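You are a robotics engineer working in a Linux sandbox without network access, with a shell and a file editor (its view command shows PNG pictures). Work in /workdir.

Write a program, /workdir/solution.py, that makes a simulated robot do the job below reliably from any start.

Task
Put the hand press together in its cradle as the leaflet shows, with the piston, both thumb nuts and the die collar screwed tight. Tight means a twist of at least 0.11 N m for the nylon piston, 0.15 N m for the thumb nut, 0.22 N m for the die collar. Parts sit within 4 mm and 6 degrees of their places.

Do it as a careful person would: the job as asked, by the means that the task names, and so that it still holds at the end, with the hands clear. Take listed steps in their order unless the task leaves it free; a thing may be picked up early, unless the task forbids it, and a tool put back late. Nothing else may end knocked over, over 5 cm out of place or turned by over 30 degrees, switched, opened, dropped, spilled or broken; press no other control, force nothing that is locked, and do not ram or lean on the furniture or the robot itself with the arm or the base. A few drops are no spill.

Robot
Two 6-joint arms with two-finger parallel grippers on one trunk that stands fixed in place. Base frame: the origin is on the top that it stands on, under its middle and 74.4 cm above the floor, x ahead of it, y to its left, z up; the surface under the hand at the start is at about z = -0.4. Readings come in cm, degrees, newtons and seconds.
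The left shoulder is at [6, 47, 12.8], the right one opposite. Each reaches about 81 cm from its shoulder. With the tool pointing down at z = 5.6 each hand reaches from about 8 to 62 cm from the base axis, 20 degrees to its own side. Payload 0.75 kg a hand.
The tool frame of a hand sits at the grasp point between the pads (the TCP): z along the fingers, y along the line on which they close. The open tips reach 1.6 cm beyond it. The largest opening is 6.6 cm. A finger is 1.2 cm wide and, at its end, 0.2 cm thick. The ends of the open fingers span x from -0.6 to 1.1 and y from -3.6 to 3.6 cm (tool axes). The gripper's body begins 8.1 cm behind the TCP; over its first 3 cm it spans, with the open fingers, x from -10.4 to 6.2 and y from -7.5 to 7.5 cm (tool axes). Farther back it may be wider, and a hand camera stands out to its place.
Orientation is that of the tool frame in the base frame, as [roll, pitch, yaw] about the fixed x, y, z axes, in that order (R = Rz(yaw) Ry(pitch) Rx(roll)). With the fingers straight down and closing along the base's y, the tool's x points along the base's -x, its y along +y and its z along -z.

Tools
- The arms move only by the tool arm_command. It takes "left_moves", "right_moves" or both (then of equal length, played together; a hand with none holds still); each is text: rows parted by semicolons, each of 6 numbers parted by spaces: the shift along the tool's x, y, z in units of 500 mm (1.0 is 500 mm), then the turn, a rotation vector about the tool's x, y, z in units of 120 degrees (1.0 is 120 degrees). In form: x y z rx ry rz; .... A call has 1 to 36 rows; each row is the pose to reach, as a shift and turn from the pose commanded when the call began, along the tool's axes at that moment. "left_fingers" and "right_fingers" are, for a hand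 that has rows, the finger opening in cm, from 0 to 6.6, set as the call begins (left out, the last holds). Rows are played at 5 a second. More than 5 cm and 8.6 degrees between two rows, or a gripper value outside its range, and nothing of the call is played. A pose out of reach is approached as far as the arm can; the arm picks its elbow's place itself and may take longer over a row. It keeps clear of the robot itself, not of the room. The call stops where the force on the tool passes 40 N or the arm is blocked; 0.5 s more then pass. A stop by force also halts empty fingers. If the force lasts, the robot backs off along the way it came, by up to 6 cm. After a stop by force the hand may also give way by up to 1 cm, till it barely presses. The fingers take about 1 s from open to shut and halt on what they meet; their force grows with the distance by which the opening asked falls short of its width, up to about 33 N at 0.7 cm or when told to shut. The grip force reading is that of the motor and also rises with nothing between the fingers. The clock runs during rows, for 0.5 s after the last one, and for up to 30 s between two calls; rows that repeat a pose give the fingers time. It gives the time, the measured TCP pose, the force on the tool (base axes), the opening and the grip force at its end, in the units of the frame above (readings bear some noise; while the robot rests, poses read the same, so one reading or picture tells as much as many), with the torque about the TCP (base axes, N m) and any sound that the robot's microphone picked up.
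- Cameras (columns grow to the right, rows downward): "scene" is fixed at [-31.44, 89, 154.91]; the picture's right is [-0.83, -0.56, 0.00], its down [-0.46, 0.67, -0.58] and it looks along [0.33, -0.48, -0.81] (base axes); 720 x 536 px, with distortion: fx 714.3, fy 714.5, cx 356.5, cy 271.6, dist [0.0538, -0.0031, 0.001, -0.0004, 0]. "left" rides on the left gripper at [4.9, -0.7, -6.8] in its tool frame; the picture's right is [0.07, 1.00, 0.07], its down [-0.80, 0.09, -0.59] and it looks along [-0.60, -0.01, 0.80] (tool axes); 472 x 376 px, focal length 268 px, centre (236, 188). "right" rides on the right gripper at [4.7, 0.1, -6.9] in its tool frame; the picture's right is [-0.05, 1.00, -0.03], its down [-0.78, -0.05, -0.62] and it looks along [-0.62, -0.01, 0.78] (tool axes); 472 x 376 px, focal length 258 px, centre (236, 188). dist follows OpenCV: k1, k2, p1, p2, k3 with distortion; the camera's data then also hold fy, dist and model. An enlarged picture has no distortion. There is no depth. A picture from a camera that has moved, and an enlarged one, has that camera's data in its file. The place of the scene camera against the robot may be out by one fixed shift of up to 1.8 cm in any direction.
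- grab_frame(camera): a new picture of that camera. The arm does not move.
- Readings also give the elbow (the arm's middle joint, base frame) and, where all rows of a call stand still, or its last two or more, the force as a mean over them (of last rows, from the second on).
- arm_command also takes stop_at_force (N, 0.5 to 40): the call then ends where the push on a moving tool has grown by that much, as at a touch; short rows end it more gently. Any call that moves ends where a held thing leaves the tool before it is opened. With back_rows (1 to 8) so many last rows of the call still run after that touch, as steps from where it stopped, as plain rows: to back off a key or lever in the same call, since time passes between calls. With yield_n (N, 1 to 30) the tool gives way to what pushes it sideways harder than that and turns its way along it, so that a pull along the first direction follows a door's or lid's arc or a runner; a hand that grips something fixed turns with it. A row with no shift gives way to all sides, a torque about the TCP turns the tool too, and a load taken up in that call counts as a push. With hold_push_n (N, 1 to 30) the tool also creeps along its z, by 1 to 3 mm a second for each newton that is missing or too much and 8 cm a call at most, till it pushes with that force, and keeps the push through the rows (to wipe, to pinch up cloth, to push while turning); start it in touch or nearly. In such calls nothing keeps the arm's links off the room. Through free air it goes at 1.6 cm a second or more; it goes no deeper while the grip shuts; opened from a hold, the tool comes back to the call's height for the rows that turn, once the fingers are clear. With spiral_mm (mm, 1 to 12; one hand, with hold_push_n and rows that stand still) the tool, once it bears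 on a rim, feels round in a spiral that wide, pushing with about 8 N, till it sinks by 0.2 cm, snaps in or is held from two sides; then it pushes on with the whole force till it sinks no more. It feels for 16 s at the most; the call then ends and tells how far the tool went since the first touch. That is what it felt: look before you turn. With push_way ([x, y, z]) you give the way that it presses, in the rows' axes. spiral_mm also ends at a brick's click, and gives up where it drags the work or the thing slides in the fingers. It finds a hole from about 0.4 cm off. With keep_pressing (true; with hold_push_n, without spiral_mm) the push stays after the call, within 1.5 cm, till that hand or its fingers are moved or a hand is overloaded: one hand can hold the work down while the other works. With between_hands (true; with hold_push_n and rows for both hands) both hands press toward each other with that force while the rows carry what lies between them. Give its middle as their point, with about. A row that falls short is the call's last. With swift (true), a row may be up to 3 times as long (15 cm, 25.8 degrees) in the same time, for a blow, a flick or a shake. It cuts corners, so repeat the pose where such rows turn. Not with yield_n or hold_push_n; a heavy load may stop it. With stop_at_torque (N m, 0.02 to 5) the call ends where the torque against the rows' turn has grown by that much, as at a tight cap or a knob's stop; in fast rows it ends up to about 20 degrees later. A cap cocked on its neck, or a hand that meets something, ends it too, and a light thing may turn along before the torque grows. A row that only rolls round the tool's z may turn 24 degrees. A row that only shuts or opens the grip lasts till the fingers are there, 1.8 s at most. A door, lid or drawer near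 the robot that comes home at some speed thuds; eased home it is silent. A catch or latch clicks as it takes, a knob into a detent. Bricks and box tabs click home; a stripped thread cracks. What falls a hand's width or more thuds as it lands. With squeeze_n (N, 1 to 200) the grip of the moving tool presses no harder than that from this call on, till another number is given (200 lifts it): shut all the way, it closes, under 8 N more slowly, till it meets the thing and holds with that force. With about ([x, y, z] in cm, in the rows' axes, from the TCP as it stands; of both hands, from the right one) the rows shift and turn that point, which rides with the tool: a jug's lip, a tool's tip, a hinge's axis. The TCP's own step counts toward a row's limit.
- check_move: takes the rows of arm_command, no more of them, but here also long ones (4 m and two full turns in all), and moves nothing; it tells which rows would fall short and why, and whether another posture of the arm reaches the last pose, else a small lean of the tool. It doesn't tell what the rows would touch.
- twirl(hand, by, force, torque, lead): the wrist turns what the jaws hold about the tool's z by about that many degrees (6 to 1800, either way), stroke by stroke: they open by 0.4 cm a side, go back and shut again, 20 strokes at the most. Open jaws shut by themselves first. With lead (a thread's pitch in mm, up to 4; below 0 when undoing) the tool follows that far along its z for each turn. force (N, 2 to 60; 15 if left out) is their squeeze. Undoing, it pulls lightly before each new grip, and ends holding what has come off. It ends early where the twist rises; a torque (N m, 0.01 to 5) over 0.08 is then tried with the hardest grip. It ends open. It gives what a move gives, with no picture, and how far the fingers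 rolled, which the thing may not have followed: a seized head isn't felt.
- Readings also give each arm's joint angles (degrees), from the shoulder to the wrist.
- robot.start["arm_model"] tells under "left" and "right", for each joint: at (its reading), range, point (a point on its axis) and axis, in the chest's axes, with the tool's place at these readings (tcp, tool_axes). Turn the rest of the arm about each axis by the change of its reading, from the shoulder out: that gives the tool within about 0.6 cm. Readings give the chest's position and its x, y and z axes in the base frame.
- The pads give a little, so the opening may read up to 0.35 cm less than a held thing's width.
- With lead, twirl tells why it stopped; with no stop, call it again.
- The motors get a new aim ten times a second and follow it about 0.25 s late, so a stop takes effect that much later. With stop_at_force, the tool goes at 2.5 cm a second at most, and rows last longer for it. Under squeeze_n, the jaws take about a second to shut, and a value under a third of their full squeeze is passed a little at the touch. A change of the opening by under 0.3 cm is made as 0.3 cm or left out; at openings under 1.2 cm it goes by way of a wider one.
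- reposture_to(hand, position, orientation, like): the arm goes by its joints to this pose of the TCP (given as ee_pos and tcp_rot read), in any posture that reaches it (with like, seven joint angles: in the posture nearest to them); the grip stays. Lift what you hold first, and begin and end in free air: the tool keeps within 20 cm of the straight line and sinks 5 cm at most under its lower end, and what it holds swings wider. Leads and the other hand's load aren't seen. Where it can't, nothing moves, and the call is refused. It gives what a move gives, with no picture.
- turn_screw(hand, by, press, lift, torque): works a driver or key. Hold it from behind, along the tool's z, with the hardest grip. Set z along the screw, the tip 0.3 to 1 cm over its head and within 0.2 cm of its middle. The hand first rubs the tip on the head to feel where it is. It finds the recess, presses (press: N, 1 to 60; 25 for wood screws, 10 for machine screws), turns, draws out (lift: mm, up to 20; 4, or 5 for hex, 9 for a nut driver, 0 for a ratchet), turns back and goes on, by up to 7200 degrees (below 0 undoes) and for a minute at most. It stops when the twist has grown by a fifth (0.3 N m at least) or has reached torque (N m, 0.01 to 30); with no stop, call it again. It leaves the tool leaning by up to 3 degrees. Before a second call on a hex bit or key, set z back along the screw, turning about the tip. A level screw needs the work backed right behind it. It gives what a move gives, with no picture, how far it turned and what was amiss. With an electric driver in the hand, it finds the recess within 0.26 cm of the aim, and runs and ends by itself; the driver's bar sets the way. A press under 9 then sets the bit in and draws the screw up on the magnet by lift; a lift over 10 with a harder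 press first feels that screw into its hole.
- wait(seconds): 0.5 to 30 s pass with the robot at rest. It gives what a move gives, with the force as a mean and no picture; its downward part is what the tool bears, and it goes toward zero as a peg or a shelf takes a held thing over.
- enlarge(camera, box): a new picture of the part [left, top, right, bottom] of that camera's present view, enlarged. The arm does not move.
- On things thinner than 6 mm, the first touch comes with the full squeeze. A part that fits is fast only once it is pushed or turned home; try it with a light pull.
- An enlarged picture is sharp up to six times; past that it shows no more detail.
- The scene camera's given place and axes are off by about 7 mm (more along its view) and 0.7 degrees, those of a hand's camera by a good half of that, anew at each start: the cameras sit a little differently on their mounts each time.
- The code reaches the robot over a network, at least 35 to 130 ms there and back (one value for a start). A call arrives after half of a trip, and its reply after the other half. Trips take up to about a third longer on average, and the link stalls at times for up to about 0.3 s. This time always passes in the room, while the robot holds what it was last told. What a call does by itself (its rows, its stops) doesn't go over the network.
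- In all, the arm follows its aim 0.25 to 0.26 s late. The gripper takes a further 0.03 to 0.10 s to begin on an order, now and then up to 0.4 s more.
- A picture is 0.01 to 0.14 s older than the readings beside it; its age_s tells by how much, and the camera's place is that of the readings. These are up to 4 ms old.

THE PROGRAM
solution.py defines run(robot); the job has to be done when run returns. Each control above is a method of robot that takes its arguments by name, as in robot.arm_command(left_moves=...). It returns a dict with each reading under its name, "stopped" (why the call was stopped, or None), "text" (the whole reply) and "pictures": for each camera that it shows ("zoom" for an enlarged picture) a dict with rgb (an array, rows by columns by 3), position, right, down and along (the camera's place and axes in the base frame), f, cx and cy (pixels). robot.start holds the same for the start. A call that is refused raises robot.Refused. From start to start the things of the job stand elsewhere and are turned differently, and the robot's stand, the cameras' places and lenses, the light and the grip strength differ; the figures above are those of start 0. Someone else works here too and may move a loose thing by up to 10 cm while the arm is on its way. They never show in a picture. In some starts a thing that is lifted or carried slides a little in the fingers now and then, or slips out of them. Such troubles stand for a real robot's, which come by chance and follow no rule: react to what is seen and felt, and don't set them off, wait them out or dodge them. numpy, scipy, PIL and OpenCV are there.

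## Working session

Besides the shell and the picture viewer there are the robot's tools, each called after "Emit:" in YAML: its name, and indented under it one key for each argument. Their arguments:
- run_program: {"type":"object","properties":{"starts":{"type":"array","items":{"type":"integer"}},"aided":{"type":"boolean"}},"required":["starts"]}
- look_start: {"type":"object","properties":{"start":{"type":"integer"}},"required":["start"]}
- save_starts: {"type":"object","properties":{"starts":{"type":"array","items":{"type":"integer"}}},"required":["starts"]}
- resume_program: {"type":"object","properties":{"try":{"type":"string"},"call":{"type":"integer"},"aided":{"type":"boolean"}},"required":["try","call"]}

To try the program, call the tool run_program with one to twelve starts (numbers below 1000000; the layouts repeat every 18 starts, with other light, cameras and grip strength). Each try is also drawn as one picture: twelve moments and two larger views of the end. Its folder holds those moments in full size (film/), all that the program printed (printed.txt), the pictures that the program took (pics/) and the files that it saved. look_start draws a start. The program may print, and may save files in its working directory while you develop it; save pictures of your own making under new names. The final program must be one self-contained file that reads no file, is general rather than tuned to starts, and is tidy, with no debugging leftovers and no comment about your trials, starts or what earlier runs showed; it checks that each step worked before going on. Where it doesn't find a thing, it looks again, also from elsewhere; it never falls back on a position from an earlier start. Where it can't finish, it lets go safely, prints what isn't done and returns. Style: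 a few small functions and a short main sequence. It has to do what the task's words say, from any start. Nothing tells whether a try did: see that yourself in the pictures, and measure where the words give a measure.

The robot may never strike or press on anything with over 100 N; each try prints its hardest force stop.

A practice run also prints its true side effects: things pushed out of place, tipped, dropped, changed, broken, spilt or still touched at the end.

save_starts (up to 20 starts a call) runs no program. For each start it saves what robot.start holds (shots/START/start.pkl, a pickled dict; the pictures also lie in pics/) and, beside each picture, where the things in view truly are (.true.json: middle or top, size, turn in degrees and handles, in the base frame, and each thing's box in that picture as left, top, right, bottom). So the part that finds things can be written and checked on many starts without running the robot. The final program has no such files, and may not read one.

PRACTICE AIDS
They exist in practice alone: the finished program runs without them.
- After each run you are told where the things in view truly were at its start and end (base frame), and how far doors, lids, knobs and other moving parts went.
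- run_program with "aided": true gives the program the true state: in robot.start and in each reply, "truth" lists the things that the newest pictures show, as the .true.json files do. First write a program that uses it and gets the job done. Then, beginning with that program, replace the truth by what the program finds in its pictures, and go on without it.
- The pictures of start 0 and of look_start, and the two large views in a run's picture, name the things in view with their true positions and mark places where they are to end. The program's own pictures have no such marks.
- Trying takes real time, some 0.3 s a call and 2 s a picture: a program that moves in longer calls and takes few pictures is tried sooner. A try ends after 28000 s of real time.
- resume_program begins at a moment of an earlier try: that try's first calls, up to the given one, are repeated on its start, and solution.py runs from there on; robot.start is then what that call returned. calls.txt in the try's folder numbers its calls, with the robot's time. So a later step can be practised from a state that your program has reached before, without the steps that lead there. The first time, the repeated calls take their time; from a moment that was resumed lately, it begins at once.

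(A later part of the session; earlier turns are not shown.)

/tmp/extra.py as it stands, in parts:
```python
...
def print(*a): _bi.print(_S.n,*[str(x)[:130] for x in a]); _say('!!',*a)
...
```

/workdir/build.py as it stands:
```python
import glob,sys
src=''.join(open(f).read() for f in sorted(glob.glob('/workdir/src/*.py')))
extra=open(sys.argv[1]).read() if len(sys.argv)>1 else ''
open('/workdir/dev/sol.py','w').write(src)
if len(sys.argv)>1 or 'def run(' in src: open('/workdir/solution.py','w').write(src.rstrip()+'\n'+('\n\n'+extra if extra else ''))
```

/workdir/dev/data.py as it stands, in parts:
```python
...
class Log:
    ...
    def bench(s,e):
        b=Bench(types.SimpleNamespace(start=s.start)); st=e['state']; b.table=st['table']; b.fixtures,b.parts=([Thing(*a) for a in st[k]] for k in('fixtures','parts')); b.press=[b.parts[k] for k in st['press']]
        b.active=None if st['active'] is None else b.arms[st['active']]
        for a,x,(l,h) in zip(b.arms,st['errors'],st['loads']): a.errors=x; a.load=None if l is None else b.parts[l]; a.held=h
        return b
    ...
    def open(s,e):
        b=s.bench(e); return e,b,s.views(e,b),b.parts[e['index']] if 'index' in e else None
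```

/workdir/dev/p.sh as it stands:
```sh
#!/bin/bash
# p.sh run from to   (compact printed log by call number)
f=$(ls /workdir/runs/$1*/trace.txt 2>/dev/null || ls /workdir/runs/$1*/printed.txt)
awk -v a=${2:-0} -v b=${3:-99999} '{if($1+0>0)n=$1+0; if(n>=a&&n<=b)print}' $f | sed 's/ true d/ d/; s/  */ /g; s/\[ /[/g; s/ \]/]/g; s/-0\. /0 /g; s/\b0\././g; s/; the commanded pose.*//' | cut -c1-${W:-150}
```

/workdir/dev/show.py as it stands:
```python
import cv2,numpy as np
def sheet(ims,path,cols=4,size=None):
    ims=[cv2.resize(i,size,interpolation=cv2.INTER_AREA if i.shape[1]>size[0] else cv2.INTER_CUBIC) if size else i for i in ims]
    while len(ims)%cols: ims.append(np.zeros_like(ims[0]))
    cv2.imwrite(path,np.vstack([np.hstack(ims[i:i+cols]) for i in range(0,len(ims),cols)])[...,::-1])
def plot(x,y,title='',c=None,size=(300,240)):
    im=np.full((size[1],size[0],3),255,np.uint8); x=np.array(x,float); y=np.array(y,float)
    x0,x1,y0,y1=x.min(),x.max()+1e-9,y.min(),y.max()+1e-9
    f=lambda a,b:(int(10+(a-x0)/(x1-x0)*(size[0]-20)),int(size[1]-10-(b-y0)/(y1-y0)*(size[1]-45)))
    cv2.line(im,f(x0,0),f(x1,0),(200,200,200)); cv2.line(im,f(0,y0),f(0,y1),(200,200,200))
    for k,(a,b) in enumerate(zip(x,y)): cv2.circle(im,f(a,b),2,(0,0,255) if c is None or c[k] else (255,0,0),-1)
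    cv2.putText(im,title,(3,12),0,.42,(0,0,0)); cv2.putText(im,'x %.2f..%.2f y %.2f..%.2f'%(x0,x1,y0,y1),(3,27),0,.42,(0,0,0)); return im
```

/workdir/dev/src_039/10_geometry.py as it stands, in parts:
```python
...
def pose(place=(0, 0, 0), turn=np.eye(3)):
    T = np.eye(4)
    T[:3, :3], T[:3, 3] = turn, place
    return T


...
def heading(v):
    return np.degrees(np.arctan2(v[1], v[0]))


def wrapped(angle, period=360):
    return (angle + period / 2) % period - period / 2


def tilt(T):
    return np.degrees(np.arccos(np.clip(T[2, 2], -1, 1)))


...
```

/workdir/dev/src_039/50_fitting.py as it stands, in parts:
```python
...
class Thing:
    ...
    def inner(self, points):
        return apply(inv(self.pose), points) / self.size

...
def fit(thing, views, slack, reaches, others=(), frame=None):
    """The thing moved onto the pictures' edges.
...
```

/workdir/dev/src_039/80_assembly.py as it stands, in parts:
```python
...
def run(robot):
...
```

```bash
cd /workdir && W=150 dev/p.sh 039_start170 1039 1790 | cut -c1-130; ls runs/039_start170; cat runs/039_start170/printed.txt | tail -30
```

```text
1039 1264 see l barrel 3 m0.66 at [24.97 7.88 9.73] moved [-.03 .07 .] tilt .7 d[0 -.1 -.2] tilt 0 yaw 92.0
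1039 1264 see l dark bar 3 m0.65 at [24.93 7.85 7.8] moved [-.06 -.17 .25] tilt 2.1 d[-.1 -.1 -.2] tilt 2 yaw 93.0
1039 1264 finish dark bar True [-.03 .06 .24] tilt 2.1 yaw .8
1039 1264 ===== nut real 1698
1039 1264 attempt
1048 1285 see r nut 3 m0.67 at [28.77 -15.91 1.32] moved [-.25 -.18 -.] tilt .7 d[-.1 -.1 -.2] tilt 0 yaw 169.0
1048 1285 pick right nut lean 0 strain .7
1053 1294 home 0 [.06 .09 .27] [.6 -.5 .1] elbow 107
1054 1294 see r nut 1 m0.72 at [28.77 -15.92 1.34] moved [-.01 -.01 .02] tilt 2.1 d[-.1 -.1 -.2] tilt 0 yaw 169.0
1063 1306 sink 3.07 True [-.1 .19 -3.07] push 4
1067 1310 hand nut m0.65 open -.22 shift [-.02 -.01 .06] turn [.1 -1.1 -.] d[-.2 -.1 -.2] tilt 2 yaw 165.0
1071 1318 hand nut m0.80 open -.22 shift [0 .02 .02] turn [. 4.7 .] d[-.1 0 .] tilt 1 yaw 134.0
1075 1324 sink 1.62 False [-.09 .03 -.7] push 12
1080 1331 set down nut [12.02 -2.85 .42]
1080 1331 attempt
1090 1351 see l barrel 3 m0.64 at [24.98 7.86 9.73] moved [.02 -.02 .] tilt .6 d[0 -.1 -.2] tilt 0 yaw 92.0
1100 1368 see l nut 3 m0.63 at [12.09 -3.35 .61] moved [.07 -.5 .2] tilt 3.1 d[-.1 -.3 -.2] tilt 0 yaw 135.0
1100 1368 pick left nut lean 0 strain 1.2
1107 1388 home 3 [-.01 -.06 .09] [0 .1 .2] elbow 67
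1108 1388 see l nut 1 m0.64 at [12.03 -3.3 .69] moved [-.06 .05 .08] tilt 3.4 d[-.2 -.2 -.1] tilt 0 yaw 135.0
1115 1397 sink 2.89 True [-.09 .01 -2.85] push 2
1119 1402 hand nut m0.63 open -.20 shift [-.01 -.02 -.02] turn [0 -3.5 -.] d[-.1 -.3 -.1] tilt 2 yaw 135.0
1123 1409 hand nut m0.74 open -.20 shift [.01 .02 -.02] turn [. -1.1 .] d[-.1 -.2 -.2] tilt 1 yaw 141.0
1127 1409 see l cradle 1 m0.80 at [24.83 8.01 4.52] moved [-.07 -.01 .11] tilt .2 d[-.2 -.2 -.1] tilt 0 yaw -87.0
1132 1426 home 3 [.02 -.03 -.11] [.3 .1 -.1] elbow 95
1133 1426 hand nut m0.72 open -.20 shift [.02 .02 -.01] turn [. -.3 .] d[-.1 -.1 -.2] tilt 2 yaw 141.0
1137 1431 sink 1.04 False [-.02 .03 -.87] push 10
1138 1431 hand nut m0.69 open -.20 shift [.01 -.02 .] turn [. -1.2 .] d[-.1 -.2 -.1] tilt 0 yaw 141.0
1138 1431 lower nut True height .61
1162 1448 see l dark bar 3 m0.69 at [24.94 7.82 7.85] moved [-.01 -.02 .06] tilt 2.3 d[-.1 -.2 -.1] tilt 2 yaw 93.0
1162 1448 see l nut 3 m0.59 at [24.75 12.77 9.52] moved [.01 0 -.07] tilt 1.4 d[-.1 -.1 -.2] tilt 0 yaw 141.0
1162 1448 begun nut [-.01 . .53] tilt 1.4 yaw 54.8
1167 1458 home 0 [.03 .01 .24] [-.2 -.3 .] elbow 96
1177 1471 sink 4.04 True [-.01 .03 -4.] push 4
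1178 1471 stroke h0.53 m0.77 [24.78 12.75 9.69] [-.05 -.03 1.13] w-9
1183 1478 stroke h0.51 m0.75 [24.68 12.77 9.7] [-.13 -.01 .89] w61
1189 1487 stroke h0.50 m0.75 [24.7 12.83 9.67] [-.09 .01 .81] w61
1195 1496 stroke h0.48 m0.74 [24.64 12.82 9.67] [.01 .04 .82] w61
1201 1505 stroke h0.47 m0.72 [24.55 12.89 9.65] [-.03 -.02 .85] w62
1207 1515 stroke h0.45 m0.75 [24.56 12.87 9.62] [-.05 -.08 .88] w61
1213 1524 stroke h0.44 m0.74 [24.62 12.87 9.63] [-.03 -.06 .86] w61
1219 1533 stroke h0.42 m0.75 [24.59 12.84 9.58] [-.06 -.03 .94] w61
1224 1541 stroke h0.41 m0.74 [24.57 12.85 9.55] [-.12 .08 1.16] w61
1230 1550 stroke h0.39 m0.75 [24.56 12.77 9.53] [-.15 -.11 1.17] w61
1235 1558 stroke h0.38 m0.74 [24.55 12.81 9.5] [-.08 .01 1.2] w61
1240 1566 stroke h0.36 m0.76 [24.6 12.76 9.5] [-.12 .05 1.19] w61
1246 1575 stroke h0.34 m0.75 [24.58 12.8 9.51] [-.1 .06 1.22] w61
1252 1584 stroke h0.33 m0.74 [24.58 12.74 9.46] [-.11 -.05 1.34] w61
1258 1593 stroke h0.31 m0.74 [24.62 12.74 9.46] [.05 . 1.35] w61
1264 1602 stroke h0.30 m0.74 [24.62 12.72 9.43] [.06 .01 1.34] w61
1270 1611 stroke h0.28 m0.72 [24.6 12.73 9.44] [-.03 0 1.26] w61
1276 1620 stroke h0.27 m0.72 [24.57 12.72 9.4] [-.11 0 1.21] w62
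1282 1630 stroke h0.25 m0.72 [24.58 12.71 9.37] [-.07 -.06 1.14] w61
1287 1638 stroke h0.24 m0.72 [24.54 12.72 9.38] [-.01 -.05 1.08] w61
1292 1646 stroke h0.22 m0.74 [24.56 12.75 9.38] [.01 -.05 1.08] w60
1297 1654 stroke h0.20 m0.75 [24.55 12.73 9.33] [.01 -.05 1.12] w60
1302 1661 stroke h0.19 m0.73 [24.53 12.73 9.34] [-.04 -.02 1.1] w61
1307 1669 stroke h0.17 m0.72 [24.53 12.77 9.32] [.03 -.05 1.14] w61
1312 1677 stroke h0.16 m0.74 [24.53 12.76 9.28] [.05 -.04 1.17] w61
1317 1686 stroke h0.14 m0.70 [24.49 12.73 9.24] [-.03 -.06 1.26] w61
1322 1694 stroke h0.13 m0.72 [24.52 12.72 9.24] [.01 -.02 1.25] w61
1328 1703 stroke h0.11 m0.73 [24.56 12.72 9.27] [.06 -.08 1.19] w61
1334 1712 stroke h0.10 m0.72 [24.53 12.73 9.2] [.03 -.04 1.26] w61
1340 1721 stroke h0.08 m0.70 [24.51 12.71 9.17] [.01 -.05 1.28] w61
1346 1730 stroke h0.07 m0.73 [24.55 12.7 9.16] [.04 0 1.21] w61
1351 1739 stroke h0.05 m0.72 [24.54 12.73 9.19] [.03 -.03 1.16] w61
1356 1746 stroke h0.04 m0.69 [24.53 12.69 9.17] [. -.01 1.18] w21
1373 1768 tighten .11 [.03 -.03 -.01 .01 .11 .07 .12 .08 .07 .11 .06 -.03 .07 .04 .08]
1377 1774 stroke h0.03 m0.73 [24.54 12.73 9.16] [-.01 -.04 1.17] w62
1382 1782 stroke h0.02 m0.72 [24.55 12.68 9.15] [-.07 -.03 1.16] w35
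1399 1804 tighten .11 [-.02 -.01 .02 .02 .09 .04 .12 .05 .11 .05 .08 .04 .09 .08 .16]
1403 1810 stroke h0.00 m0.76 [24.54 12.77 9.13] [0 -.04 1.17] w62
1408 1817 stroke h-.00 m0.70 [24.56 12.72 9.11] [-.03 -.02 1.2] w15
1425 1839 tighten .08 [.04 -.01 -.01 .03 -.02 .02 . .04 .08 .08 .13 .09 .09 .12 .09]
1429 1845 stroke h-.02 m0.72 [24.54 12.73 9.12] [-.05 -.05 1.17] w61
1434 1852 stroke h-.02 m0.67 [24.59 12.69 9.1] [-.07 -.01 1.19] w18
1451 1874 tighten .12 [.04 . .02 .04 .08 .09 -.03 . .04 .05 .09 .08 .15 .17 .09]
1455 1879 stroke h-.04 m0.73 [24.56 12.76 9.15] [-.05 -.03 1.14] w59
1467 1895 tighten .22 [0 .02 0 .01 .03 .02 .09 .13 .23 .34]
1490 1910 see l dark bar 3 m0.63 at [24.93 7.75 7.56] moved [.16 -.05 -.29] tilt .5 d[-.1 -.1 -.2] tilt 0 yaw 93.0
1490 1910 see l nut 3 m0.57 at [24.58 12.72 8.91] moved [-.19 .06 .05] tilt 1.4 d[-.1 -.2 -.2] tilt 0 yaw -9.0
1490 1910 finish nut True [.08 .18 .05] tilt 1.4 yaw 1.6
1490 1910 ===== nut real 2464
1490 1910 attempt
1499 1931 see r nut 3 m0.70 at [31.55 -25.94 1.29] moved [-.38 -.21 .02] tilt 2.0 d[-.2 0 -.2] tilt 0 yaw -48.0
1499 1931 pick right nut lean 0 strain .9
1505 1949 home 2 [-.01 .15 .08] [.3 .1 -.2] elbow 117
1506 1949 see r nut 1 m0.71 at [31.56 -25.93 1.22] moved [.01 .01 -.07] tilt 4.5 d[-.1 0 -.3] tilt 0 yaw -48.0
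1514 1960 sink 2.88 True [.13 -.03 -2.98] push 4
1518 1964 hand nut m0.77 open -.13 shift [-.05 .01 .05] turn [0 1.7 .] d[-.2 -.1 -.3] tilt 2 yaw -48.0
1522 1971 hand nut m0.76 open -.13 shift [0 . .05] turn [. .3 -.] d[-.2 0 -.1] tilt 4 yaw 11.0
1526 1978 sink 1.67 False [.07 .07 -.82] push 10
1533 1987 set down nut [12.13 -3.03 .42]
1533 1987 attempt
1545 2010 see l barrel 3 m0.66 at [24.94 7.78 9.72] moved [-.06 .07 .23] tilt .6 d[-.1 -.1 -.2] tilt 0 yaw 94.0
1556 2028 see l nut 3 m0.61 at [12.21 -3.22 .65] moved [.08 -.19 .23] tilt 2.3 d[-.1 -.2 -.2] tilt 0 yaw 9.0
1556 2028 pick left nut lean 0 strain .9
1560 2035 home 0 [.03 .02 .18] [. . -.3] elbow 70
1561 2035 see l nut 1 m0.66 at [12.18 -3.18 .65] moved [-.03 .04 .] tilt 1.1 d[-.1 -.2 -.1] tilt 0 yaw 9.0
1569 2045 sink 2.98 True [-.04 -.06 -3.01] push 2
1574 2051 hand nut m0.73 open -.20 shift [-.06 .01 .] turn [0 -2.1 -.] d[0 -.2 -.1] tilt 4 yaw -5.0
1580 2061 hand nut m0.75 open -.20 shift [.02 -.05 -.02] turn [-.1 -.6 .] d[0 -.2 -.3] tilt 2 yaw -117.0
1584 2061 see l cradle 1 m0.74 at [24.89 8.02 4.4] moved [.03 .1 .01] tilt .6 d[-.1 -.2 -.2] tilt 0 yaw -87.0
1589 2078 home 3 [.02 -.03 .04] [. -.2 -.4] elbow 76
1590 2078 hand nut m0.71 open -.20 shift [-.03 .01 .] turn [-.1 0 -.] d[0 -.2 -.3] tilt 3 yaw -117.0
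1594 2083 sink 1.17 False [.05 .01 -1.05] push 11
1595 2083 hand nut m0.78 open -.20 shift [. . .04] turn [.1 3.3 -.] d[-.1 -.2 -.3] tilt 0 yaw -116.0
1595 2083 lower nut True height .54
1624 2107 see l dark bar 3 m0.67 at [24.93 7.81 7.59] moved [.01 .06 -.2] tilt 1.0 d[-.1 -.2 -.2] tilt 0 yaw 93.0
1624 2107 see l nut 3 m0.63 at [25.33 2.93 9.5] moved [.1 .08 .39] tilt 2.9 d[-.1 -.2 -.2] tilt 0 yaw -116.0
1624 2107 begun nut [.1 -.08 1.] tilt 2.9 yaw -58.6
1629 2117 home 0 [-.02 -.03 .32] [-.2 0 -.4] elbow 70
1640 2131 sink 4.12 True [.07 -.09 -4.09] push 4
1641 2131 stroke h1.00 m0.71 [25.33 2.86 9.66] [.08 -.02 1.13] w-15
1646 2139 stroke h0.98 m0.76 [25.33 2.9 9.67] [.13 -.07 1.06] w55
1652 2148 stroke h0.97 m0.78 [25.32 2.93 9.65] [-.02 -.04 .97] w55
1657 2156 stroke h0.95 m0.76 [25.32 2.92 9.63] [-.02 -.04 .94] w55
1663 2165 stroke h0.94 m0.78 [25.27 2.94 9.58] [-.19 -.03 .92] w54
1669 2174 stroke h0.92 m0.75 [25.29 2.89 9.6] [-.06 .1 .88] w54
1675 2183 stroke h0.91 m0.75 [25.31 2.9 9.56] [-.11 -.04 1.04] w54
1680 2190 stroke h0.89 m0.76 [25.28 2.9 9.57] [-.1 -.02 1.02] w55
1685 2198 stroke h0.87 m0.76 [25.33 2.84 9.51] [-.07 -.02 1.23] w55
1691 2207 stroke h0.86 m0.74 [25.34 2.8 9.52] [-.11 -.01 1.16] w54
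1696 2215 stroke h0.84 m0.77 [25.33 2.81 9.5] [-.06 -.02 1.17] w55
1701 2223 stroke h0.83 m0.76 [25.31 2.79 9.49] [-.05 -.01 1.15] w55
1706 2231 stroke h0.81 m0.74 [25.3 2.83 9.44] [-.05 -.03 1.2] w54
1711 2240 stroke h0.80 m0.76 [25.31 2.79 9.42] [-.1 -.01 1.21] w55
1716 2247 stroke h0.78 m0.75 [25.33 2.82 9.43] [-.01 -.01 1.2] w54
1721 2255 stroke h0.77 m0.76 [25.31 2.82 9.42] [-.08 -.03 1.21] w55
1726 2263 stroke h0.75 m0.74 [25.3 2.9 9.4] [.02 .02 1.14] w55
1731 2271 stroke h0.73 m0.75 [25.3 2.89 9.38] [-.02 .03 1.15] w55
1736 2279 stroke h0.72 m0.75 [25.31 2.87 9.36] [. -.03 1.17] w55
1741 2288 stroke h0.70 m0.73 [25.3 2.86 9.34] [-.09 -.04 1.33] w54
1747 2296 stroke h0.69 m0.76 [25.32 2.82 9.31] [.06 -.06 1.3] w55
1753 2306 stroke h0.67 m0.75 [25.32 2.84 9.32] [.03 -.05 1.24] w54
1758 2314 stroke h0.66 m0.73 [25.31 2.84 9.31] [.02 -.05 1.24] w55
1763 2321 stroke h0.64 m0.76 [25.31 2.84 9.28] [-.06 -.04 1.17] w55
1768 2329 stroke h0.63 m0.76 [25.31 2.83 9.28] [-.08 -.07 1.2] w54
1774 2338 stroke h0.61 m0.75 [25.31 2.83 9.27] [-.04 -.04 1.19] w54
1779 2346 stroke h0.60 m0.74 [25.33 2.82 9.25] [-.04 . 1.18] w55
1784 2354 stroke h0.58 m0.75 [25.29 2.88 9.18] [-.11 -.03 1.2] w55
1790 2363 stroke h0.56 m0.76 [25.31 2.83 9.19] [-.03 -.03 1.22] w54
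calls.txt
film
film.png
log0.pkl
log1.pkl
pics
printed.txt
solution.py
trace.txt
376 pale bar: the pale bar does not go on
2337 DEV ABORT
2337 end real 3511 cpu 96 rss 437
```

```bash
cd /workdir && cat dev/data.py; for r in 165 167 168 169 170 174 175 176 179; do echo "== $r"; f=runs/039_start$r/trace.txt; a=$(grep "===== dark" $f | awk '{print $1}'); b=$(grep "===== nut" $f | head -1| awk '{print $1}'); W=130 dev/p.sh 039_start$r $a $b | grep -E "see . (barrel|cradle)|finish|begun|lower|!!|sink 6|stir" ; done
```

```text
import sys,glob,pickle,types,os,time
sys.path.insert(0,'/workdir/dev')
from sol import *
from show import sheet
np.set_printoptions(precision=2,suppress=True,linewidth=220)
NAMES={'pale press bar':'pale bar','dark press bar':'dark bar','brass barrel':'barrel','steel die':'die','nylon piston':'piston','thumb nut':'nut','die collar':'collar','press cradle':'cradle'}
def truth(n):
    import json
    out=[]
    for k in (n%18,n%18+18):
      for c in ('scene','right','left'):
        for t in json.load(open(f'/workdir/shots/{k}/pics/000_{c}.true.json'))['things']:
            if not any(o['name']==t['name'] and norm(np.subtract(o['centre'],t['centre']))<.5 for o in out): out.append(t)
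    for t in out: t['kind']=NAMES.get(t['name'])
    return out
def survey(n,cal=True):
    st,log=pickle.load(open(glob.glob(f'/workdir/runs/00[78]_start{n}/log.pkl')[0],'rb'))
    rb=types.SimpleNamespace(start=st); arms={s:Arm(rb,s) for s in('right','left')}; views=[]; z=None
    if cal:
        x,z=pickle.load(open(f'/workdir/dev/cal/{n}.pkl','rb'))
        for s in arms: arms[s].errors=x[s]
    for k,p in enumerate(log):
        if n<117 and k==0: continue
        a=arms[p['side']]; a.joints=p['q']; a.opening=p['opening']; views.append(View(a,p,p['rgb']))
    return arms,views,z
def true_things(n,dz=0):
    out=[]; tr=truth(n); s=[t['size'][0]/31.2 for t in tr if t['kind']=='cradle'][0]
    for t in tr:
        if t['kind']: out.append((t,s))
    return out
def draw(view,things,k=1,col=(0,255,255),im=None,occl=True):
    if im is None: im=cv2.resize(view.rgb,None,fx=k,fy=k,interpolation=cv2.INTER_CUBIC)
    for th in things:
        P=th.edges(view,[o for o in things if o is not th] if occl else [])[0]
        for u in view.project(P): cv2.circle(im,tuple(int(a) for a in ((u+.5)*k-.5)*16),16,col,-1,cv2.LINE_AA,4)
    return im
def crop(view,things,size=240,pad=1.3):
    th=things[0]; u=view.project(th.outer(th.shape.corners)); c=(u.min(0)+u.max(0))/2; h=(u.max(0)-u.min(0)).max()/2*pad; k=size/2/h
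    M=np.array([[k,0,size/2-k*c[0]],[0,k,size/2-k*c[1]]]); im=cv2.warpAffine(view.rgb,M,(size,size),flags=cv2.INTER_CUBIC)
    for t in things:
        for p in view.project(t.edges(view,[o for o in things if o is not t])[0]): cv2.circle(im,tuple(int(a) for a in (M@np.r_[p,1])*16),14,(0,255,255),-1,cv2.LINE_AA,4)
    return im
def load_views(run,n):
    st=pickle.load(open(f'/workdir/dev/cal/start{n}.pkl','rb')); x,z=pickle.load(open(f'/workdir/dev/cal/{n}.pkl','rb'))
    arms={s:Arm(types.SimpleNamespace(start=st),s) for s in x}
    for s in x: arms[s].errors=x[s]
    out=[]
    for d in pickle.load(open(f'/workdir/runs/{run}_start{n}/views.pkl','rb')):
        v=View.__new__(View); v.__dict__.update(d); v.arm=arms[d['side']]; v.locate(); out.append(v)
    return arms,out,z,{a[0]:Thing(*a) for a in pickle.load(open(f'/workdir/dev/cal/things{n}.pkl','rb'))}
def v6(T): return np.r_[T[:3,3],rotvec(T)]
def events(run):
    for f in sorted(glob.glob(f'/workdir/runs/{run}*/log*.pkl')):
        with open(f,'rb') as h:
            while h.peek(1): yield pickle.load(h)
class Log:
    def __init__(s,run):
        s.ev=list(events(run)); s.start=s.ev[0]['start']; s.run=run
    def bench(s,e):
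        b=Bench(types.SimpleNamespace(start=s.start)); st=e['state']; b.table=st['table']; b.fixtures,b.parts=([Thing(*a) for a in st[k]] for k in('fixtures','parts')); b.press=[b.parts[k] for k in st['press']]
        b.active=None if st['active'] is None else b.arms[st['active']]
        for a,x,(l,h) in zip(b.arms,st['errors'],st['loads']): a.errors=x; a.load=None if l is None else b.parts[l]; a.held=h
        return b
    def views(s,e,b):
        out=[]
        for d in e['views']:
            v=View.__new__(View); v.__dict__.update(d); v.rgb=cv2.imdecode(d['jpg'],1); v.arm=[a for a in b.arms if a.side==d['side']][0]; v.locate(); out.append(v)
        return out
    def get(s,n,name=None):
        ev=[e for e in s.ev if e['kind'] in(('measured','load') if name else('scan',)) and (not name or e['state']['parts'][e['index']][0]==name) and e['state']['n']<=n]
        return s.open(ev[-1])
    def open(s,e):
        b=s.bench(e); return e,b,s.views(e,b),b.parts[e['index']] if 'index' in e else None
== 165
 642 706 see r barrel 3 m0.67 at [33.1 -10.48 9.68] moved [.13 .08 .13] tilt .1 d[.3 .2 -.] tilt 0 yaw -94.0
 642 706 finish barrel True [.08 -.13 .14] tilt .1 yaw -.7
 710 793 see r barrel 3 m0.73 at [33.1 -10.48 9.71] moved [0 . .02] tilt .0 d[.3 .2 .] tilt 0 yaw -94.0
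 767 853 see r cradle 1 m0.75 at [33. -10.45 4.33] moved [.01 .11 .05] tilt .2 d[.3 .1 .] tilt 0 yaw -93.0
 783 873 lower dark bar True height 5.72
 785 882 stir [-.05 -.16 -.48] push -1
 815 896 see r barrel 3 m0.00 at [33.1 -10.48 9.72] moved [. . .] tilt .0 d[.3 .3 .] tilt 0 yaw -93.0
 815 896 begun dark bar [.09 -.02 5.74] tilt .9 yaw -.4
 857 941 sink 6.54 False [.25 .34 -5.57] push 36
 882 959 see r barrel 3 m0.70 at [33.06 -10.24 9.68] moved [-.04 .24 -.04] tilt .2 d[.4 .2 -.] tilt 0 yaw -93.0
 882 959 finish dark bar True [.02 -.01 .06] tilt 1.8 yaw .4
== 167
 675 812 see l barrel 3 m0.78 at [25.9 9.73 10.34] moved [.03 -.06 .1] tilt .2 d[.3 -.1 .2] tilt 0 yaw 94.0
 675 812 finish barrel True [.06 .03 .1] tilt .2 yaw .3
 681 819 see l barrel 3 m0.80 at [25.9 9.74 10.32] moved [. . -.02] tilt .2 d[.3 -.1 .2] tilt 0 yaw 94.0
 731 861 see l cradle 1 m0.86 at [26. 9.78 4.66] moved [-.01 .09 .08] tilt .3 d[.3 -.1 .3] tilt 0 yaw -87.0
 744 870 lower dark bar True height 6.07
 746 879 stir [0 .14 -.48] push -0
 779 897 see l barrel 3 m0.00 at [25.9 9.74 10.32] moved [. . .] tilt .2 d[.2 -.3 .2] tilt 0 yaw 93.0
 779 897 begun dark bar [.15 -.05 6.] tilt .6 yaw -.3
 820 941 sink 6.80 False [.06 .04 -6.35] push 35
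 845 959 see l barrel 3 m0.76 at [25.95 9.84 10.29] moved [.05 .11 -.04] tilt .3 d[.2 -.1 .2] tilt 0 yaw 93.0
 845 959 finish dark bar True [-.03 -.04 -.03] tilt .5 yaw .5
== 168
 654 742 see r barrel 3 m0.71 at [29.52 -17.48 8.87] moved [.05 .01 .1] tilt .2 d[-.3 -.1 -.] tilt 0 yaw -80.0
 654 742 finish barrel True [0 -.07 .1] tilt .2 yaw -.3
 720 831 see r barrel 3 m0.71 at [29.51 -17.47 8.88] moved [-.01 .02 -.] tilt .2 d[-.3 -.1 -.] tilt 0 yaw -80.0
 772 876 see r cradle 1 m0.69 at [29.63 -17.38 3.66] moved [.02 .1 .12] tilt .2 d[-.3 -.1 .1] tilt 0 yaw -80.0
 787 895 lower dark bar True height 5.75
 789 904 stir [-.05 .06 -.29] push -2
 819 918 see r barrel 3 m0.75 at [30.1 -16.5 8.8] moved [.59 .97 -.08] tilt .3 d[.3 .9 -.1] tilt 0 yaw -80.0
 819 918 finish dark bar False [-.9 .67 5.87] tilt .4 yaw 1.1
 825 926 see r barrel 3 m0.93 at [29.58 -17.34 8.84] moved [-.52 -.84 .04] tilt .2 d[-.2 .1 -.1] tilt 0 yaw -80.0
 877 975 see r cradle 1 m0.74 at [29.6 -17.29 3.58] moved [-.06 .07 .08] tilt .3 d[-.3 . -.] tilt 0 yaw -80.0
 894 999 lower dark bar True height 5.76
 896 1008 stir [-.04 -.03 -.52] push 1
 926 1022 see r barrel 3 m0.00 at [29.58 -17.34 8.84] moved [. . .] tilt .2 d[-.3 .1 -.1] tilt 0 yaw -81.0
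 926 1022 begun dark bar [-.05 .01 5.8] tilt 1.3 yaw .3
 967 1070 sink 6.60 False [.05 .08 -6.26] push 36
 992 1088 see r barrel 3 m0.70 at [29.58 -17.29 8.86] moved [-.01 .05 .03] tilt .1 d[-.3 -.1 -.] tilt 0 yaw -81.0
 992 1088 finish dark bar True [-.04 -.01 -.01] tilt .4 yaw .9
== 169
 592 725 see r barrel 3 m0.64 at [29.06 -1.53 10.35] moved [.21 .17 .04] tilt .3 d[-.2 .3 .1] tilt 0 yaw 91.0
 592 725 finish barrel True [.17 -.26 .03] tilt .3 yaw -.2
 601 744 see l barrel 3 m0.78 at [29.12 -1.48 10.54] moved [.06 .04 .2] tilt .1 d[-.2 .3 .2] tilt 0 yaw 91.0
 651 794 see l cradle 1 m0.67 at [29.03 -1.52 5.1] moved [-.14 .09 .06] tilt 1.2 d[-.3 .3 .4] tilt 0 yaw -89.0
 666 811 lower dark bar True height 6.00
 668 820 stir [-.16 .11 -.95] push -2
 704 839 see l barrel 3 m0.78 at [29.27 -1.52 10.55] moved [.15 -.04 .01] tilt .2 d[0 .3 .3] tilt 0 yaw 91.0
 704 839 begun dark bar [-.04 -.09 5.95] tilt .6 yaw .7
 756 896 sink 6.75 False [-.07 .01 -5.9] push 36
 781 916 see l barrel 3 m0.77 at [29.18 -1.71 10.58] moved [-.09 -.19 .02] tilt .2 d[-.1 .3 .3] tilt 0 yaw 91.0
 781 916 finish dark bar True [.03 .01 .] tilt .4 yaw .3
== 170
 867 1095 see l barrel 3 m0.65 at [24.99 7.8 9.72] moved [.11 .01 .05] tilt .7 d[0 -.2 -.2] tilt 0 yaw 93.0
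 867 1095 finish barrel True [-.02 .08 .04] tilt .7 yaw -.3
 873 1102 see l barrel 3 m0.67 at [24.99 7.81 9.73] moved [.01 . .01] tilt .6 d[0 -.2 -.2] tilt 0 yaw 93.0
 921 1145 see l cradle 1 m0.83 at [24.9 8.09 4.55] moved [-.02 .12 .15] tilt .9 d[-.1 -.1 -.] tilt 0 yaw -87.0
 937 1167 lower dark bar True height 5.81
 939 1176 stir [-.06 .07 -.45] push -1
 971 1196 see l barrel 3 m0.00 at [24.99 7.81 9.72] moved [. . .] tilt .6 d[-.1 -.3 -.2] tilt 0 yaw 92.0
 971 1196 begun dark bar [.15 -.01 5.77] tilt 1.6 yaw .1
1014 1245 sink 6.57 False [-.04 -.2 -5.66] push 37
1039 1264 see l barrel 3 m0.66 at [24.97 7.88 9.73] moved [-.03 .07 .] tilt .7 d[0 -.1 -.2] tilt 0 yaw 92.0
1039 1264 finish dark bar True [-.03 .06 .24] tilt 2.1 yaw .8
== 174
 723 866 see l barrel 3 m0.62 at [32.81 1.3 9.71] moved [.08 -.14 .13] tilt .4 d[-.1 -.3 .] tilt 0 yaw 73.0
 723 866 finish barrel True [.1 .14 .12] tilt .4 yaw .3
 729 873 see l barrel 3 m0.61 at [32.81 1.31 9.7] moved [. .01 -.01] tilt .5 d[-.1 -.3 -.] tilt 0 yaw 73.0
 777 914 see l cradle 1 m0.75 at [32.9 1.61 4.57] moved [-.07 .03 .15] tilt .7 d[. -.1 .2] tilt 0 yaw -107.0
 791 923 lower dark bar True height 6.05
 793 932 stir [-.06 .16 -.03] push -2
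 828 953 see l barrel 3 m0.76 at [32.94 1.27 9.66] moved [.13 -.04 -.03] tilt .7 d[. -.3 -.] tilt 0 yaw 72.0
 828 953 begun dark bar [.03 .08 5.76] tilt 1.3 yaw .6
 881 1017 sink 6.56 False [-.05 .02 -5.77] push 34
 906 1036 see l barrel 3 m0.64 at [32.8 1.22 9.69] moved [-.15 -.04 .04] tilt .4 d[0 -.3 -.] tilt 0 yaw 73.0
 906 1036 finish dark bar True [.02 -.01 -.01] tilt .7 yaw .3
== 175
 754 904 see l barrel 3 m0.63 at [33.11 3.55 9.76] moved [.09 -.05 .07] tilt .1 d[-.5 .2 .2] tilt 0 yaw -123.0
 754 904 finish barrel True [-.01 .13 .07] tilt .1 yaw 1.0
 760 910 see l barrel 3 m0.64 at [33.11 3.55 9.74] moved [. . -.03] tilt .2 d[-.5 .2 .1] tilt 0 yaw -123.0
 810 956 see l cradle 1 m0.77 at [33.12 3.54 4.63] moved [-.05 -.02 .1] tilt .2 d[-.5 .2 .2] tilt 0 yaw -124.0
 826 973 lower dark bar True height 5.61
 828 982 stir [-.04 .13 -.25] push -2
 860 999 see l barrel 3 m0.00 at [33.11 3.55 9.74] moved [. . .] tilt .2 d[-.6 .2 .1] tilt 0 yaw -124.0
 860 999 begun dark bar [.01 -.13 5.59] tilt .7 yaw -.0
 908 1053 sink 6.39 False [.05 -.12 -5.03] push 36
 934 1074 see l barrel 3 m0.56 at [33.03 3.44 9.73] moved [-.08 -.11 -.01] tilt .6 d[-.6 .2 .1] tilt 0 yaw -123.0
 934 1074 finish dark bar False [-.05 -.01 .55] tilt 3.8 yaw -.4
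 952 1082 see l barrel 3 m0.65 at [33.05 3.43 9.73] moved [.02 -.01 -.] tilt .2 d[-.5 .2 .1] tilt 0 yaw -123.0
 952 1082 begun dark bar [-.06 -.01 .53] tilt 3.9 yaw -.3
 996 1126 see l barrel 3 m0.60 at [33.02 3.38 9.75] moved [-.04 -.04 .02] tilt .5 d[-.5 .2 .2] tilt 0 yaw -124.0
 996 1126 finish dark bar True [-.04 -.03 -.02] tilt .6 yaw -.4
== 176
 766 940 see r barrel 3 m0.70 at [25.27 -15.36 9.69] moved [.03 .04 .1] tilt .5 d[0 -.4 .3] tilt 0 yaw 101.0
 766 940 finish barrel True [.06 -.06 .1] tilt .5 yaw .2
 838 1036 see r barrel 3 m0.74 at [25.28 -15.35 9.67] moved [. .01 -.02] tilt .5 d[0 -.3 .3] tilt 0 yaw 101.0
 889 1088 see r cradle 1 m0.70 at [25.34 -15.21 4.29] moved [-.03 .23 .02] tilt .3 d[-.1 -.3 .3] tilt 0 yaw -79.0
 904 1105 lower dark bar True height 5.74
 906 1114 stir [-.12 -.1 -.53] push -1
 939 1133 see r barrel 3 m0.00 at [25.28 -15.35 9.68] moved [. . .] tilt .5 d[0 -.2 .3] tilt 0 yaw 101.0
 939 1133 begun dark bar [. .01 5.8] tilt 1.0 yaw .2
 983 1194 sink 6.60 False [.08 .12 -6.1] push 38
1008 1212 see r barrel 3 m0.67 at [25.3 -15.34 9.69] moved [.02 .01 .02] tilt .5 d[-.1 -.3 .3] tilt 0 yaw 100.0
1008 1212 finish dark bar True [.07 -.05 .01] tilt .7 yaw .3
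== 179
 685 913 see l barrel 3 m0.70 at [27.16 8.34 9.5] moved [.06 -.03 .13] tilt .3 d[.3 -.2 .1] tilt 0 yaw 64.0
 685 913 finish barrel True [.01 -.09 .14] tilt .3 yaw -.1
 691 921 see l barrel 3 m0.74 at [27.16 8.35 9.52] moved [0 .02 .02] tilt .3 d[.3 -.1 .1] tilt 0 yaw 64.0
 741 968 see l cradle 1 m0.91 at [27.3 8.49 4.12] moved [.06 .11 .09] tilt .1 d[.3 -.1 .2] tilt 0 yaw -115.0
 757 990 lower dark bar True height 5.85
 759 1000 stir [-.12 .06 -.46] push -1
 789 1016 see l barrel 3 m0.57 at [28.41 7.91 9.48] moved [1.25 -.44 -.04] tilt .3 d[1.4 -.6 .1] tilt 0 yaw 64.0
 789 1016 finish dark bar False [-.1 1.21 5.91] tilt .7 yaw 1.6
 795 1024 see l barrel 3 m0.50 at [28.6 7.86 9.43] moved [.2 -.05 -.04] tilt .2 d[1.6 -.6 .] tilt 0 yaw 64.0
 846 1068 see l cradle 1 m0.13 at [28.85 8.07 4.16] moved [.18 .17 .22] tilt 2.2 d[1.9 -.5 .3] tilt 0 yaw -115.0
 846 1068 !! dark bar: the cradle has moved
 868 1100 see l barrel 3 m0.25 at [28.6 7.82 9.64] moved [-.01 -.04 .21] tilt 1.1 d[1.5 -1. .2] tilt 0 yaw 64.0
 883 1108 see l cradle 3 m0.15 at [28.74 8.23 3.63] moved [.07 .34 -.32] tilt 2.4 d[1.7 -.4 -.3] tilt 0 yaw -115.0
 923 1162 !! dark bar: the barrel was not where it was expected
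 929 1172 see l barrel 3 m0.72 at [27.32 8.71 9.5] moved [.13 .2 -.03] tilt .3 d[.2 -.1 .1] tilt 0 yaw 64.0
 981 1225 see l cradle 1 m0.77 at [27.36 8.54 3.83] moved [-.05 -.21 -.17] tilt .5 d[.4 -.1 -.1] tilt 0 yaw -115.0
 994 1234 lower dark bar True height 5.94
 996 1244 stir [-.09 .02 -.87] push -4
1025 1259 see l barrel 3 m0.00 at [27.32 8.71 9.5] moved [. . .] tilt .3 d[.2 -.1 .1] tilt 0 yaw 66.0
1025 1259 begun dark bar [-.1 .01 5.94] tilt 1.1 yaw -.5
1072 1325 sink 6.74 False [.05 -.12 -6.44] push 38
1095 1344 see l barrel 3 m0.73 at [27.28 8.52 9.49] moved [-.05 -.2 -.01] tilt .2 d[.3 -.1 .1] tilt 0 yaw 65.0
1095 1344 finish dark bar True [-.01 -.01 -.02] tilt .5 yaw -.7
```

```bash
cd /workdir && for r in 165 166 167 168 169 170 171 174 175 176 177 179; do echo "== $r"; f=runs/039_start$r/trace.txt; a=$(grep "===== dark" $f | awk '{print $1}'); W=160 dev/p.sh 039_start$r $a 9999 | awk '/stir/{s=1} s&&/see . barrel/{print; getline; print; exit} /see . cradle/{c=$0} /see . barrel/{print} s&&/hand/{print}' | sed -E 's/ at \[.*tilt [0-9.]+ d/ /; s/open.*turn/turn/' ; done
```

```text
== 165
 642 706 see r barrel 3 m0.67 [.3 .2 -.] tilt 0 yaw -94.0
 710 793 see r barrel 3 m0.73 [.3 .2 .] tilt 0 yaw -94.0
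 789 882 hand dark bar m0.88 turn [-.3 -3.6 -.1] d[.3 .3 -.1] tilt 3 yaw 86.0
 795 884 hand dark bar m0.90 turn [.3 2. .3] d[.3 .2 -.1] tilt 1 yaw 86.0
 815 896 see r barrel 3 m0.00 [.3 .3 .] tilt 0 yaw -93.0
 815 896 see r dark bar 3 m0.76 [.3 .2 -.] tilt 1 yaw 86.0
== 166
 837 1002 see r barrel 3 m0.78 [.2 .1 -.] tilt 0 yaw 104.0
 905 1093 see r barrel 3 m0.73 [.3 .1 .] tilt 0 yaw 104.0
 983 1173 hand dark bar m0.87 turn [-.1 -3.4 .4] d[.2 .1 -.] tilt 3 yaw -77.0
 990 1176 hand dark bar m0.84 turn [-.2 3.3 -.1] d[.3 .1 -.1] tilt 1 yaw -76.0
1010 1189 see r barrel 3 m0.51 [-.9 -.5 .1] tilt 0 yaw 104.0
1010 1189 see r dark bar 3 m0.75 [.3 .1 -.] tilt 1 yaw -76.0
== 167
 675 812 see l barrel 3 m0.78 [.3 -.1 .2] tilt 0 yaw 94.0
 681 819 see l barrel 3 m0.80 [.3 -.1 .2] tilt 0 yaw 94.0
 750 879 hand dark bar m0.78 turn [-.1 -5.1 -.4] d[.2 0 .1] tilt 5 yaw -86.0
 759 884 hand dark bar m0.78 turn [.4 5.8 .5] d[.3 -.1 .1] tilt 1 yaw -87.0
 779 897 see l barrel 3 m0.00 [.2 -.3 .2] tilt 0 yaw 93.0
 779 897 see l dark bar 3 m0.75 [.2 -.1 .2] tilt 1 yaw -87.0
== 168
 654 742 see r barrel 3 m0.71 [-.3 -.1 -.] tilt 0 yaw -80.0
 720 831 see r barrel 3 m0.71 [-.3 -.1 -.] tilt 0 yaw -80.0
 793 904 hand dark bar m0.82 turn [0 -3.3 .9] d[-.3 -.1 -.1] tilt 4 yaw -81.0
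 799 906 hand dark bar m0.82 turn [.2 4.5 .8] d[-.3 . -.2] tilt 1 yaw -80.0
 819 918 see r barrel 3 m0.75 [.3 .9 -.1] tilt 0 yaw -80.0
 819 918 see r dark bar 3 m0.70 [-.2 . -.1] tilt 1 yaw -80.0
== 169
 592 725 see r barrel 3 m0.64 [-.2 .3 .1] tilt 0 yaw 91.0
 601 744 see l barrel 3 m0.78 [-.2 .3 .2] tilt 0 yaw 91.0
 672 820 hand dark bar m0.80 turn [. -6.9 -1.1] d[-.2 .3 .2] tilt 7 yaw -88.0
 678 823 hand dark bar m0.83 turn [-.1 6.4 -.5] d[-.2 .3 .3] tilt 0 yaw -89.0
 682 823 hand dark bar m0.82 turn [0 . .] d[-.2 .3 .3] tilt 0 yaw -89.0
 704 839 see l barrel 3 m0.78 [0 .3 .3] tilt 0 yaw 91.0
 704 839 see l dark bar 3 m0.74 [-.1 .3 .2] tilt 1 yaw -89.0
== 170
 867 1095 see l barrel 3 m0.65 [0 -.2 -.2] tilt 0 yaw 93.0
 873 1102 see l barrel 3 m0.67 [0 -.2 -.2] tilt 0 yaw 93.0
 943 1176 hand dark bar m0.82 turn [-.1 -3.7 -.4] d[-.1 -.2 -.2] tilt 4 yaw 93.0
 950 1181 hand dark bar m0.80 turn [0 3.3 -.3] d[-.1 -.2 -.2] tilt 1 yaw 93.0
 971 1196 see l barrel 3 m0.00 [-.1 -.3 -.2] tilt 0 yaw 92.0
 971 1196 see l dark bar 3 m0.69 [-.1 -.1 -.2] tilt 2 yaw 93.0
== 171
 691 857 see l barrel 3 m0.72 [-.2 .1 .1] tilt 0 yaw 86.0
 697 864 see l barrel 3 m0.73 [-.3 .1 .1] tilt 0 yaw 86.0
 766 930 hand dark bar m0.76 turn [.2 -3.9 -1.] d[-.2 .1 -.1] tilt 3 yaw 87.0
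 772 933 hand dark bar m0.71 turn [-.2 3.3 -.9] d[-.2 . -.1] tilt 0 yaw 87.0
 793 946 see l barrel 3 m0.64 [.2 .1 .1] tilt 0 yaw 86.0
 793 946 see l dark bar 3 m0.69 [-.3 .1 -.] tilt 0 yaw 87.0
== 174
 723 866 see l barrel 3 m0.62 [-.1 -.3 .] tilt 0 yaw 73.0
 729 873 see l barrel 3 m0.61 [-.1 -.3 -.] tilt 0 yaw 73.0
 797 932 hand dark bar m0.72 turn [0 1.1 -.4] d[0 -.2 -.1] tilt 2 yaw -106.0
 806 937 hand dark bar m0.65 turn [.8 2.7 .9] d[-.1 -.2 .] tilt 0 yaw -108.0
 828 953 see l barrel 3 m0.76 [. -.3 -.] tilt 0 yaw 72.0
 828 953 see l dark bar 3 m0.70 [0 -.3 -.1] tilt 1 yaw -108.0
== 175
 754 904 see l barrel 3 m0.63 [-.5 .2 .2] tilt 0 yaw -123.0
 760 910 see l barrel 3 m0.64 [-.5 .2 .1] tilt 0 yaw -123.0
 832 982 hand dark bar m0.81 turn [.1 -1.3 -1.1] d[-.4 .2 .1] tilt 2 yaw -122.0
 840 987 hand dark bar m0.76 turn [.2 3. -.4] d[-.5 .2 .2] tilt 1 yaw -123.0
 860 999 see l barrel 3 m0.00 [-.6 .2 .1] tilt 0 yaw -124.0
 860 999 see l dark bar 3 m0.66 [-.5 .2 .2] tilt 1 yaw -123.0
== 176
 766 940 see r barrel 3 m0.70 [0 -.4 .3] tilt 0 yaw 101.0
 838 1036 see r barrel 3 m0.74 [0 -.3 .3] tilt 0 yaw 101.0
 910 1114 hand dark bar m0.80 turn [.1 -4.7 .5] d[-.1 -.4 .2] tilt 4 yaw -80.0
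 919 1120 hand dark bar m0.78 turn [-.2 5.5 .] d[-.1 -.3 .2] tilt 2 yaw -79.0
 939 1133 see r barrel 3 m0.00 [0 -.2 .3] tilt 0 yaw 101.0
 939 1133 see r dark bar 3 m0.64 [0 -.4 .3] tilt 1 yaw -79.0
== 177
 761 935 see r barrel 3 m0.68 [0 0 .] tilt 0 yaw -88.0
 772 960 see l barrel 3 m0.74 [0 -.1 .] tilt 0 yaw -88.0
 865 1068 hand dark bar m0.80 turn [. 2. -.6] d[-.1 -.1 -.] tilt 1 yaw 93.0
 887 1090 see r barrel 3 m0.71 [.8 .4 .] tilt 0 yaw -88.0
 887 1090 see r dark bar 3 m0.75 [-.1 0 -.] tilt 1 yaw 93.0
== 179
 685 913 see l barrel 3 m0.70 [.3 -.2 .1] tilt 0 yaw 64.0
 691 921 see l barrel 3 m0.74 [.3 -.1 .1] tilt 0 yaw 64.0
 763 1000 hand dark bar m0.85 turn [0 -4.6 -1.1] d[.3 -.1 .1] tilt 5 yaw -114.0
 769 1002 hand dark bar m0.86 turn [-.1 4.9 -.7] d[.3 -.1 .] tilt 1 yaw -115.0
 789 1016 see l barrel 3 m0.57 [1.4 -.6 .1] tilt 0 yaw 64.0
 789 1016 see l dark bar 3 m0.78 [.3 -.1 .2] tilt 1 yaw -115.0
```

```bash
cd /workdir && python3 build.py >/dev/null; cat > dev/t_cradle.py <<'E'
from data import *
import multiprocessing as mp
cv2.setNumThreads(1)
def one(run):
    L=Log(run); ev=[e for e in L.ev if e['kind']=='measured' and len(e['views'])>1]; out=[]
    byn={}
    for e in ev: byn.setdefault(e['state']['n'],[]).append(e)
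    for n,es in byn.items():
        wide=[e for e in es if e['state']['parts'][e['index']][0] in('pale bar','dark bar','cradle')]
        if len(es)<2 or not wide: continue
        e,b,views,th=L.open(wide[-1]); e2=es[-1]; b2=L.bench(e2); part=b2.parts[e2['index']]; part.pose=e2['result'][0]
        cr=b2.parts[0]; others=[o for o in b2.parts[1:] if norm(o.middle-cr.middle)<o.radius+cr.radius+3]
        r=fit(cr,views,[.5,.5,.3,.2,.2,1,.001],[.8,.5,.3,.2,.15,.15],others)
        r1=fit(cr,views,[.5,.5,.3,1,1,1,.001],[.8,.5,.3,.2,.15,.15],others)
        out.append((run[-3:],n,part.name,r.match,r.inner(part.pose[:3,3]),r1.inner(part.pose[:3,3]),tilt(r.pose),tilt(r1.pose),wrapped(heading((inv(r.pose)@part.pose)[:3,0]),180),r.pose[2,3]-b.table))
    return out
if __name__=='__main__':
    with mp.Pool(4) as p: R=sum(p.map(one,['039_start%d'%k for k in(165,167,168,169,170,174,175,176,179)]),[])
    for name in('pale bar','piston','barrel','dark bar','nut','die','collar'):
        rs=[r for r in R if r[2]==name]
        print(name,'match',np.round(np.percentile([r[3] for r in rs],[0,50,100]),2),'tilt',np.round(np.percentile([r[6] for r in rs],[50,100]),2),np.round(np.percentile([r[7] for r in rs],[50,100]),2))
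        print('  z',np.sort([r[4][2] for r in rs]))
        print('  xy sd',np.std([(abs(r[4][0])-4.9 if name=='nut' else r[4][0],r[4][1]) for r in rs],axis=0),np.std([(abs(r[5][0])-4.9 if name=='nut' else r[5][0],r[5][1]) for r in rs],axis=0), 'yaw',np.round([r[8] for r in rs],1) if 'bar' in name else '')
E
time python3 dev/t_cradle.py
```

```text
pale bar match [0.62 0.7  0.78] tilt [0.34 0.48] [0.33 0.48]
  z [3.99 4.08 4.1  4.11 4.12 4.12 4.12 4.12 4.14]
  xy sd [0.09 0.03] [0.09 0.03] yaw [-0.1 -0.  -0.1  0.  -0.1  0.  -0.1 -0.1 -0.1]
piston match [0.62 0.71 0.77] tilt [0.36 0.53] [0.35 0.57]
  z [5.39 5.4  5.42 5.42 5.45 5.46 5.48 5.48 5.51 5.83 5.88 5.89 5.89 5.92 5.93 5.94 5.97 6.02]
  xy sd [0.08 0.02] [0.08 0.02] yaw 
barrel match [0.56 0.71 0.77] tilt [0.38 0.55] [0.39 0.58]
  z [6.71 6.71 6.71 6.71 6.76 6.77 6.78 6.79 6.81]
  xy sd [0.08 0.05] [0.08 0.05] yaw [-0.9  0.3 -0.3 -0.2 -0.4  0.2  0.9  0.2 -0.3]
dark bar match [0.24 0.72 0.82] tilt [0.31 0.83] [0.24 3.56]
  z [ 6.99  7.08  7.09  7.09  7.1   7.11  7.11  7.21  7.29  7.62  7.65 12.63 12.69 12.73 12.78 12.8  12.84 12.85 12.88 12.9  12.95 13.56]
  xy sd [0.18 0.27] [0.33 0.33] yaw [-1.2  0.   0.   0.1  2.1 -0.8 -0.   0.3 -0.  -0.2 -0.2 -0.4  0.   1.  -0.1 -0.1 -0.2  0.4 -0.1  0.4 -0.9  0.1]
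nut match [0.57 0.68 0.79] tilt [0.43 0.98] [0.48 0.85]
  z [8.18 8.19 8.19 8.19 8.21 8.22 8.22 8.23 8.23 8.25 8.25 8.26 8.26 8.27 8.27 8.27 8.28 8.28 8.29 8.29 8.29 8.3  8.3  8.32 8.32 8.33 8.34 8.34 8.36 8.37 8.67 8.79 8.79 8.79 8.8  8.81 8.82 8.83 8.85 8.85 8.85 8.86 8.87
 8.88 8.89 8.91 8.99 9.  ]
  xy sd [0.19 0.08] [0.2  0.08] yaw 
die match [0.65 0.73 0.78] tilt [0.23 0.45] [0.25 0.44]
  z [12.43 12.45 12.48 12.48 12.49 12.5  12.52 12.52]
  xy sd [0.17 0.05] [0.16 0.05] yaw 
collar match [0.58 0.71 0.79] tilt [0.29 0.56] [0.28 0.61]
  z [11.93 11.96 11.96 11.98 11.99 12.   12.   12.02 12.38 12.38 12.41 12.43 12.43 12.44 12.5  12.52]
  xy sd [0.17 0.03] [0.16 0.03] yaw 
real	0m16.366s
user	0m29.642s
sys	0m0.739s
```

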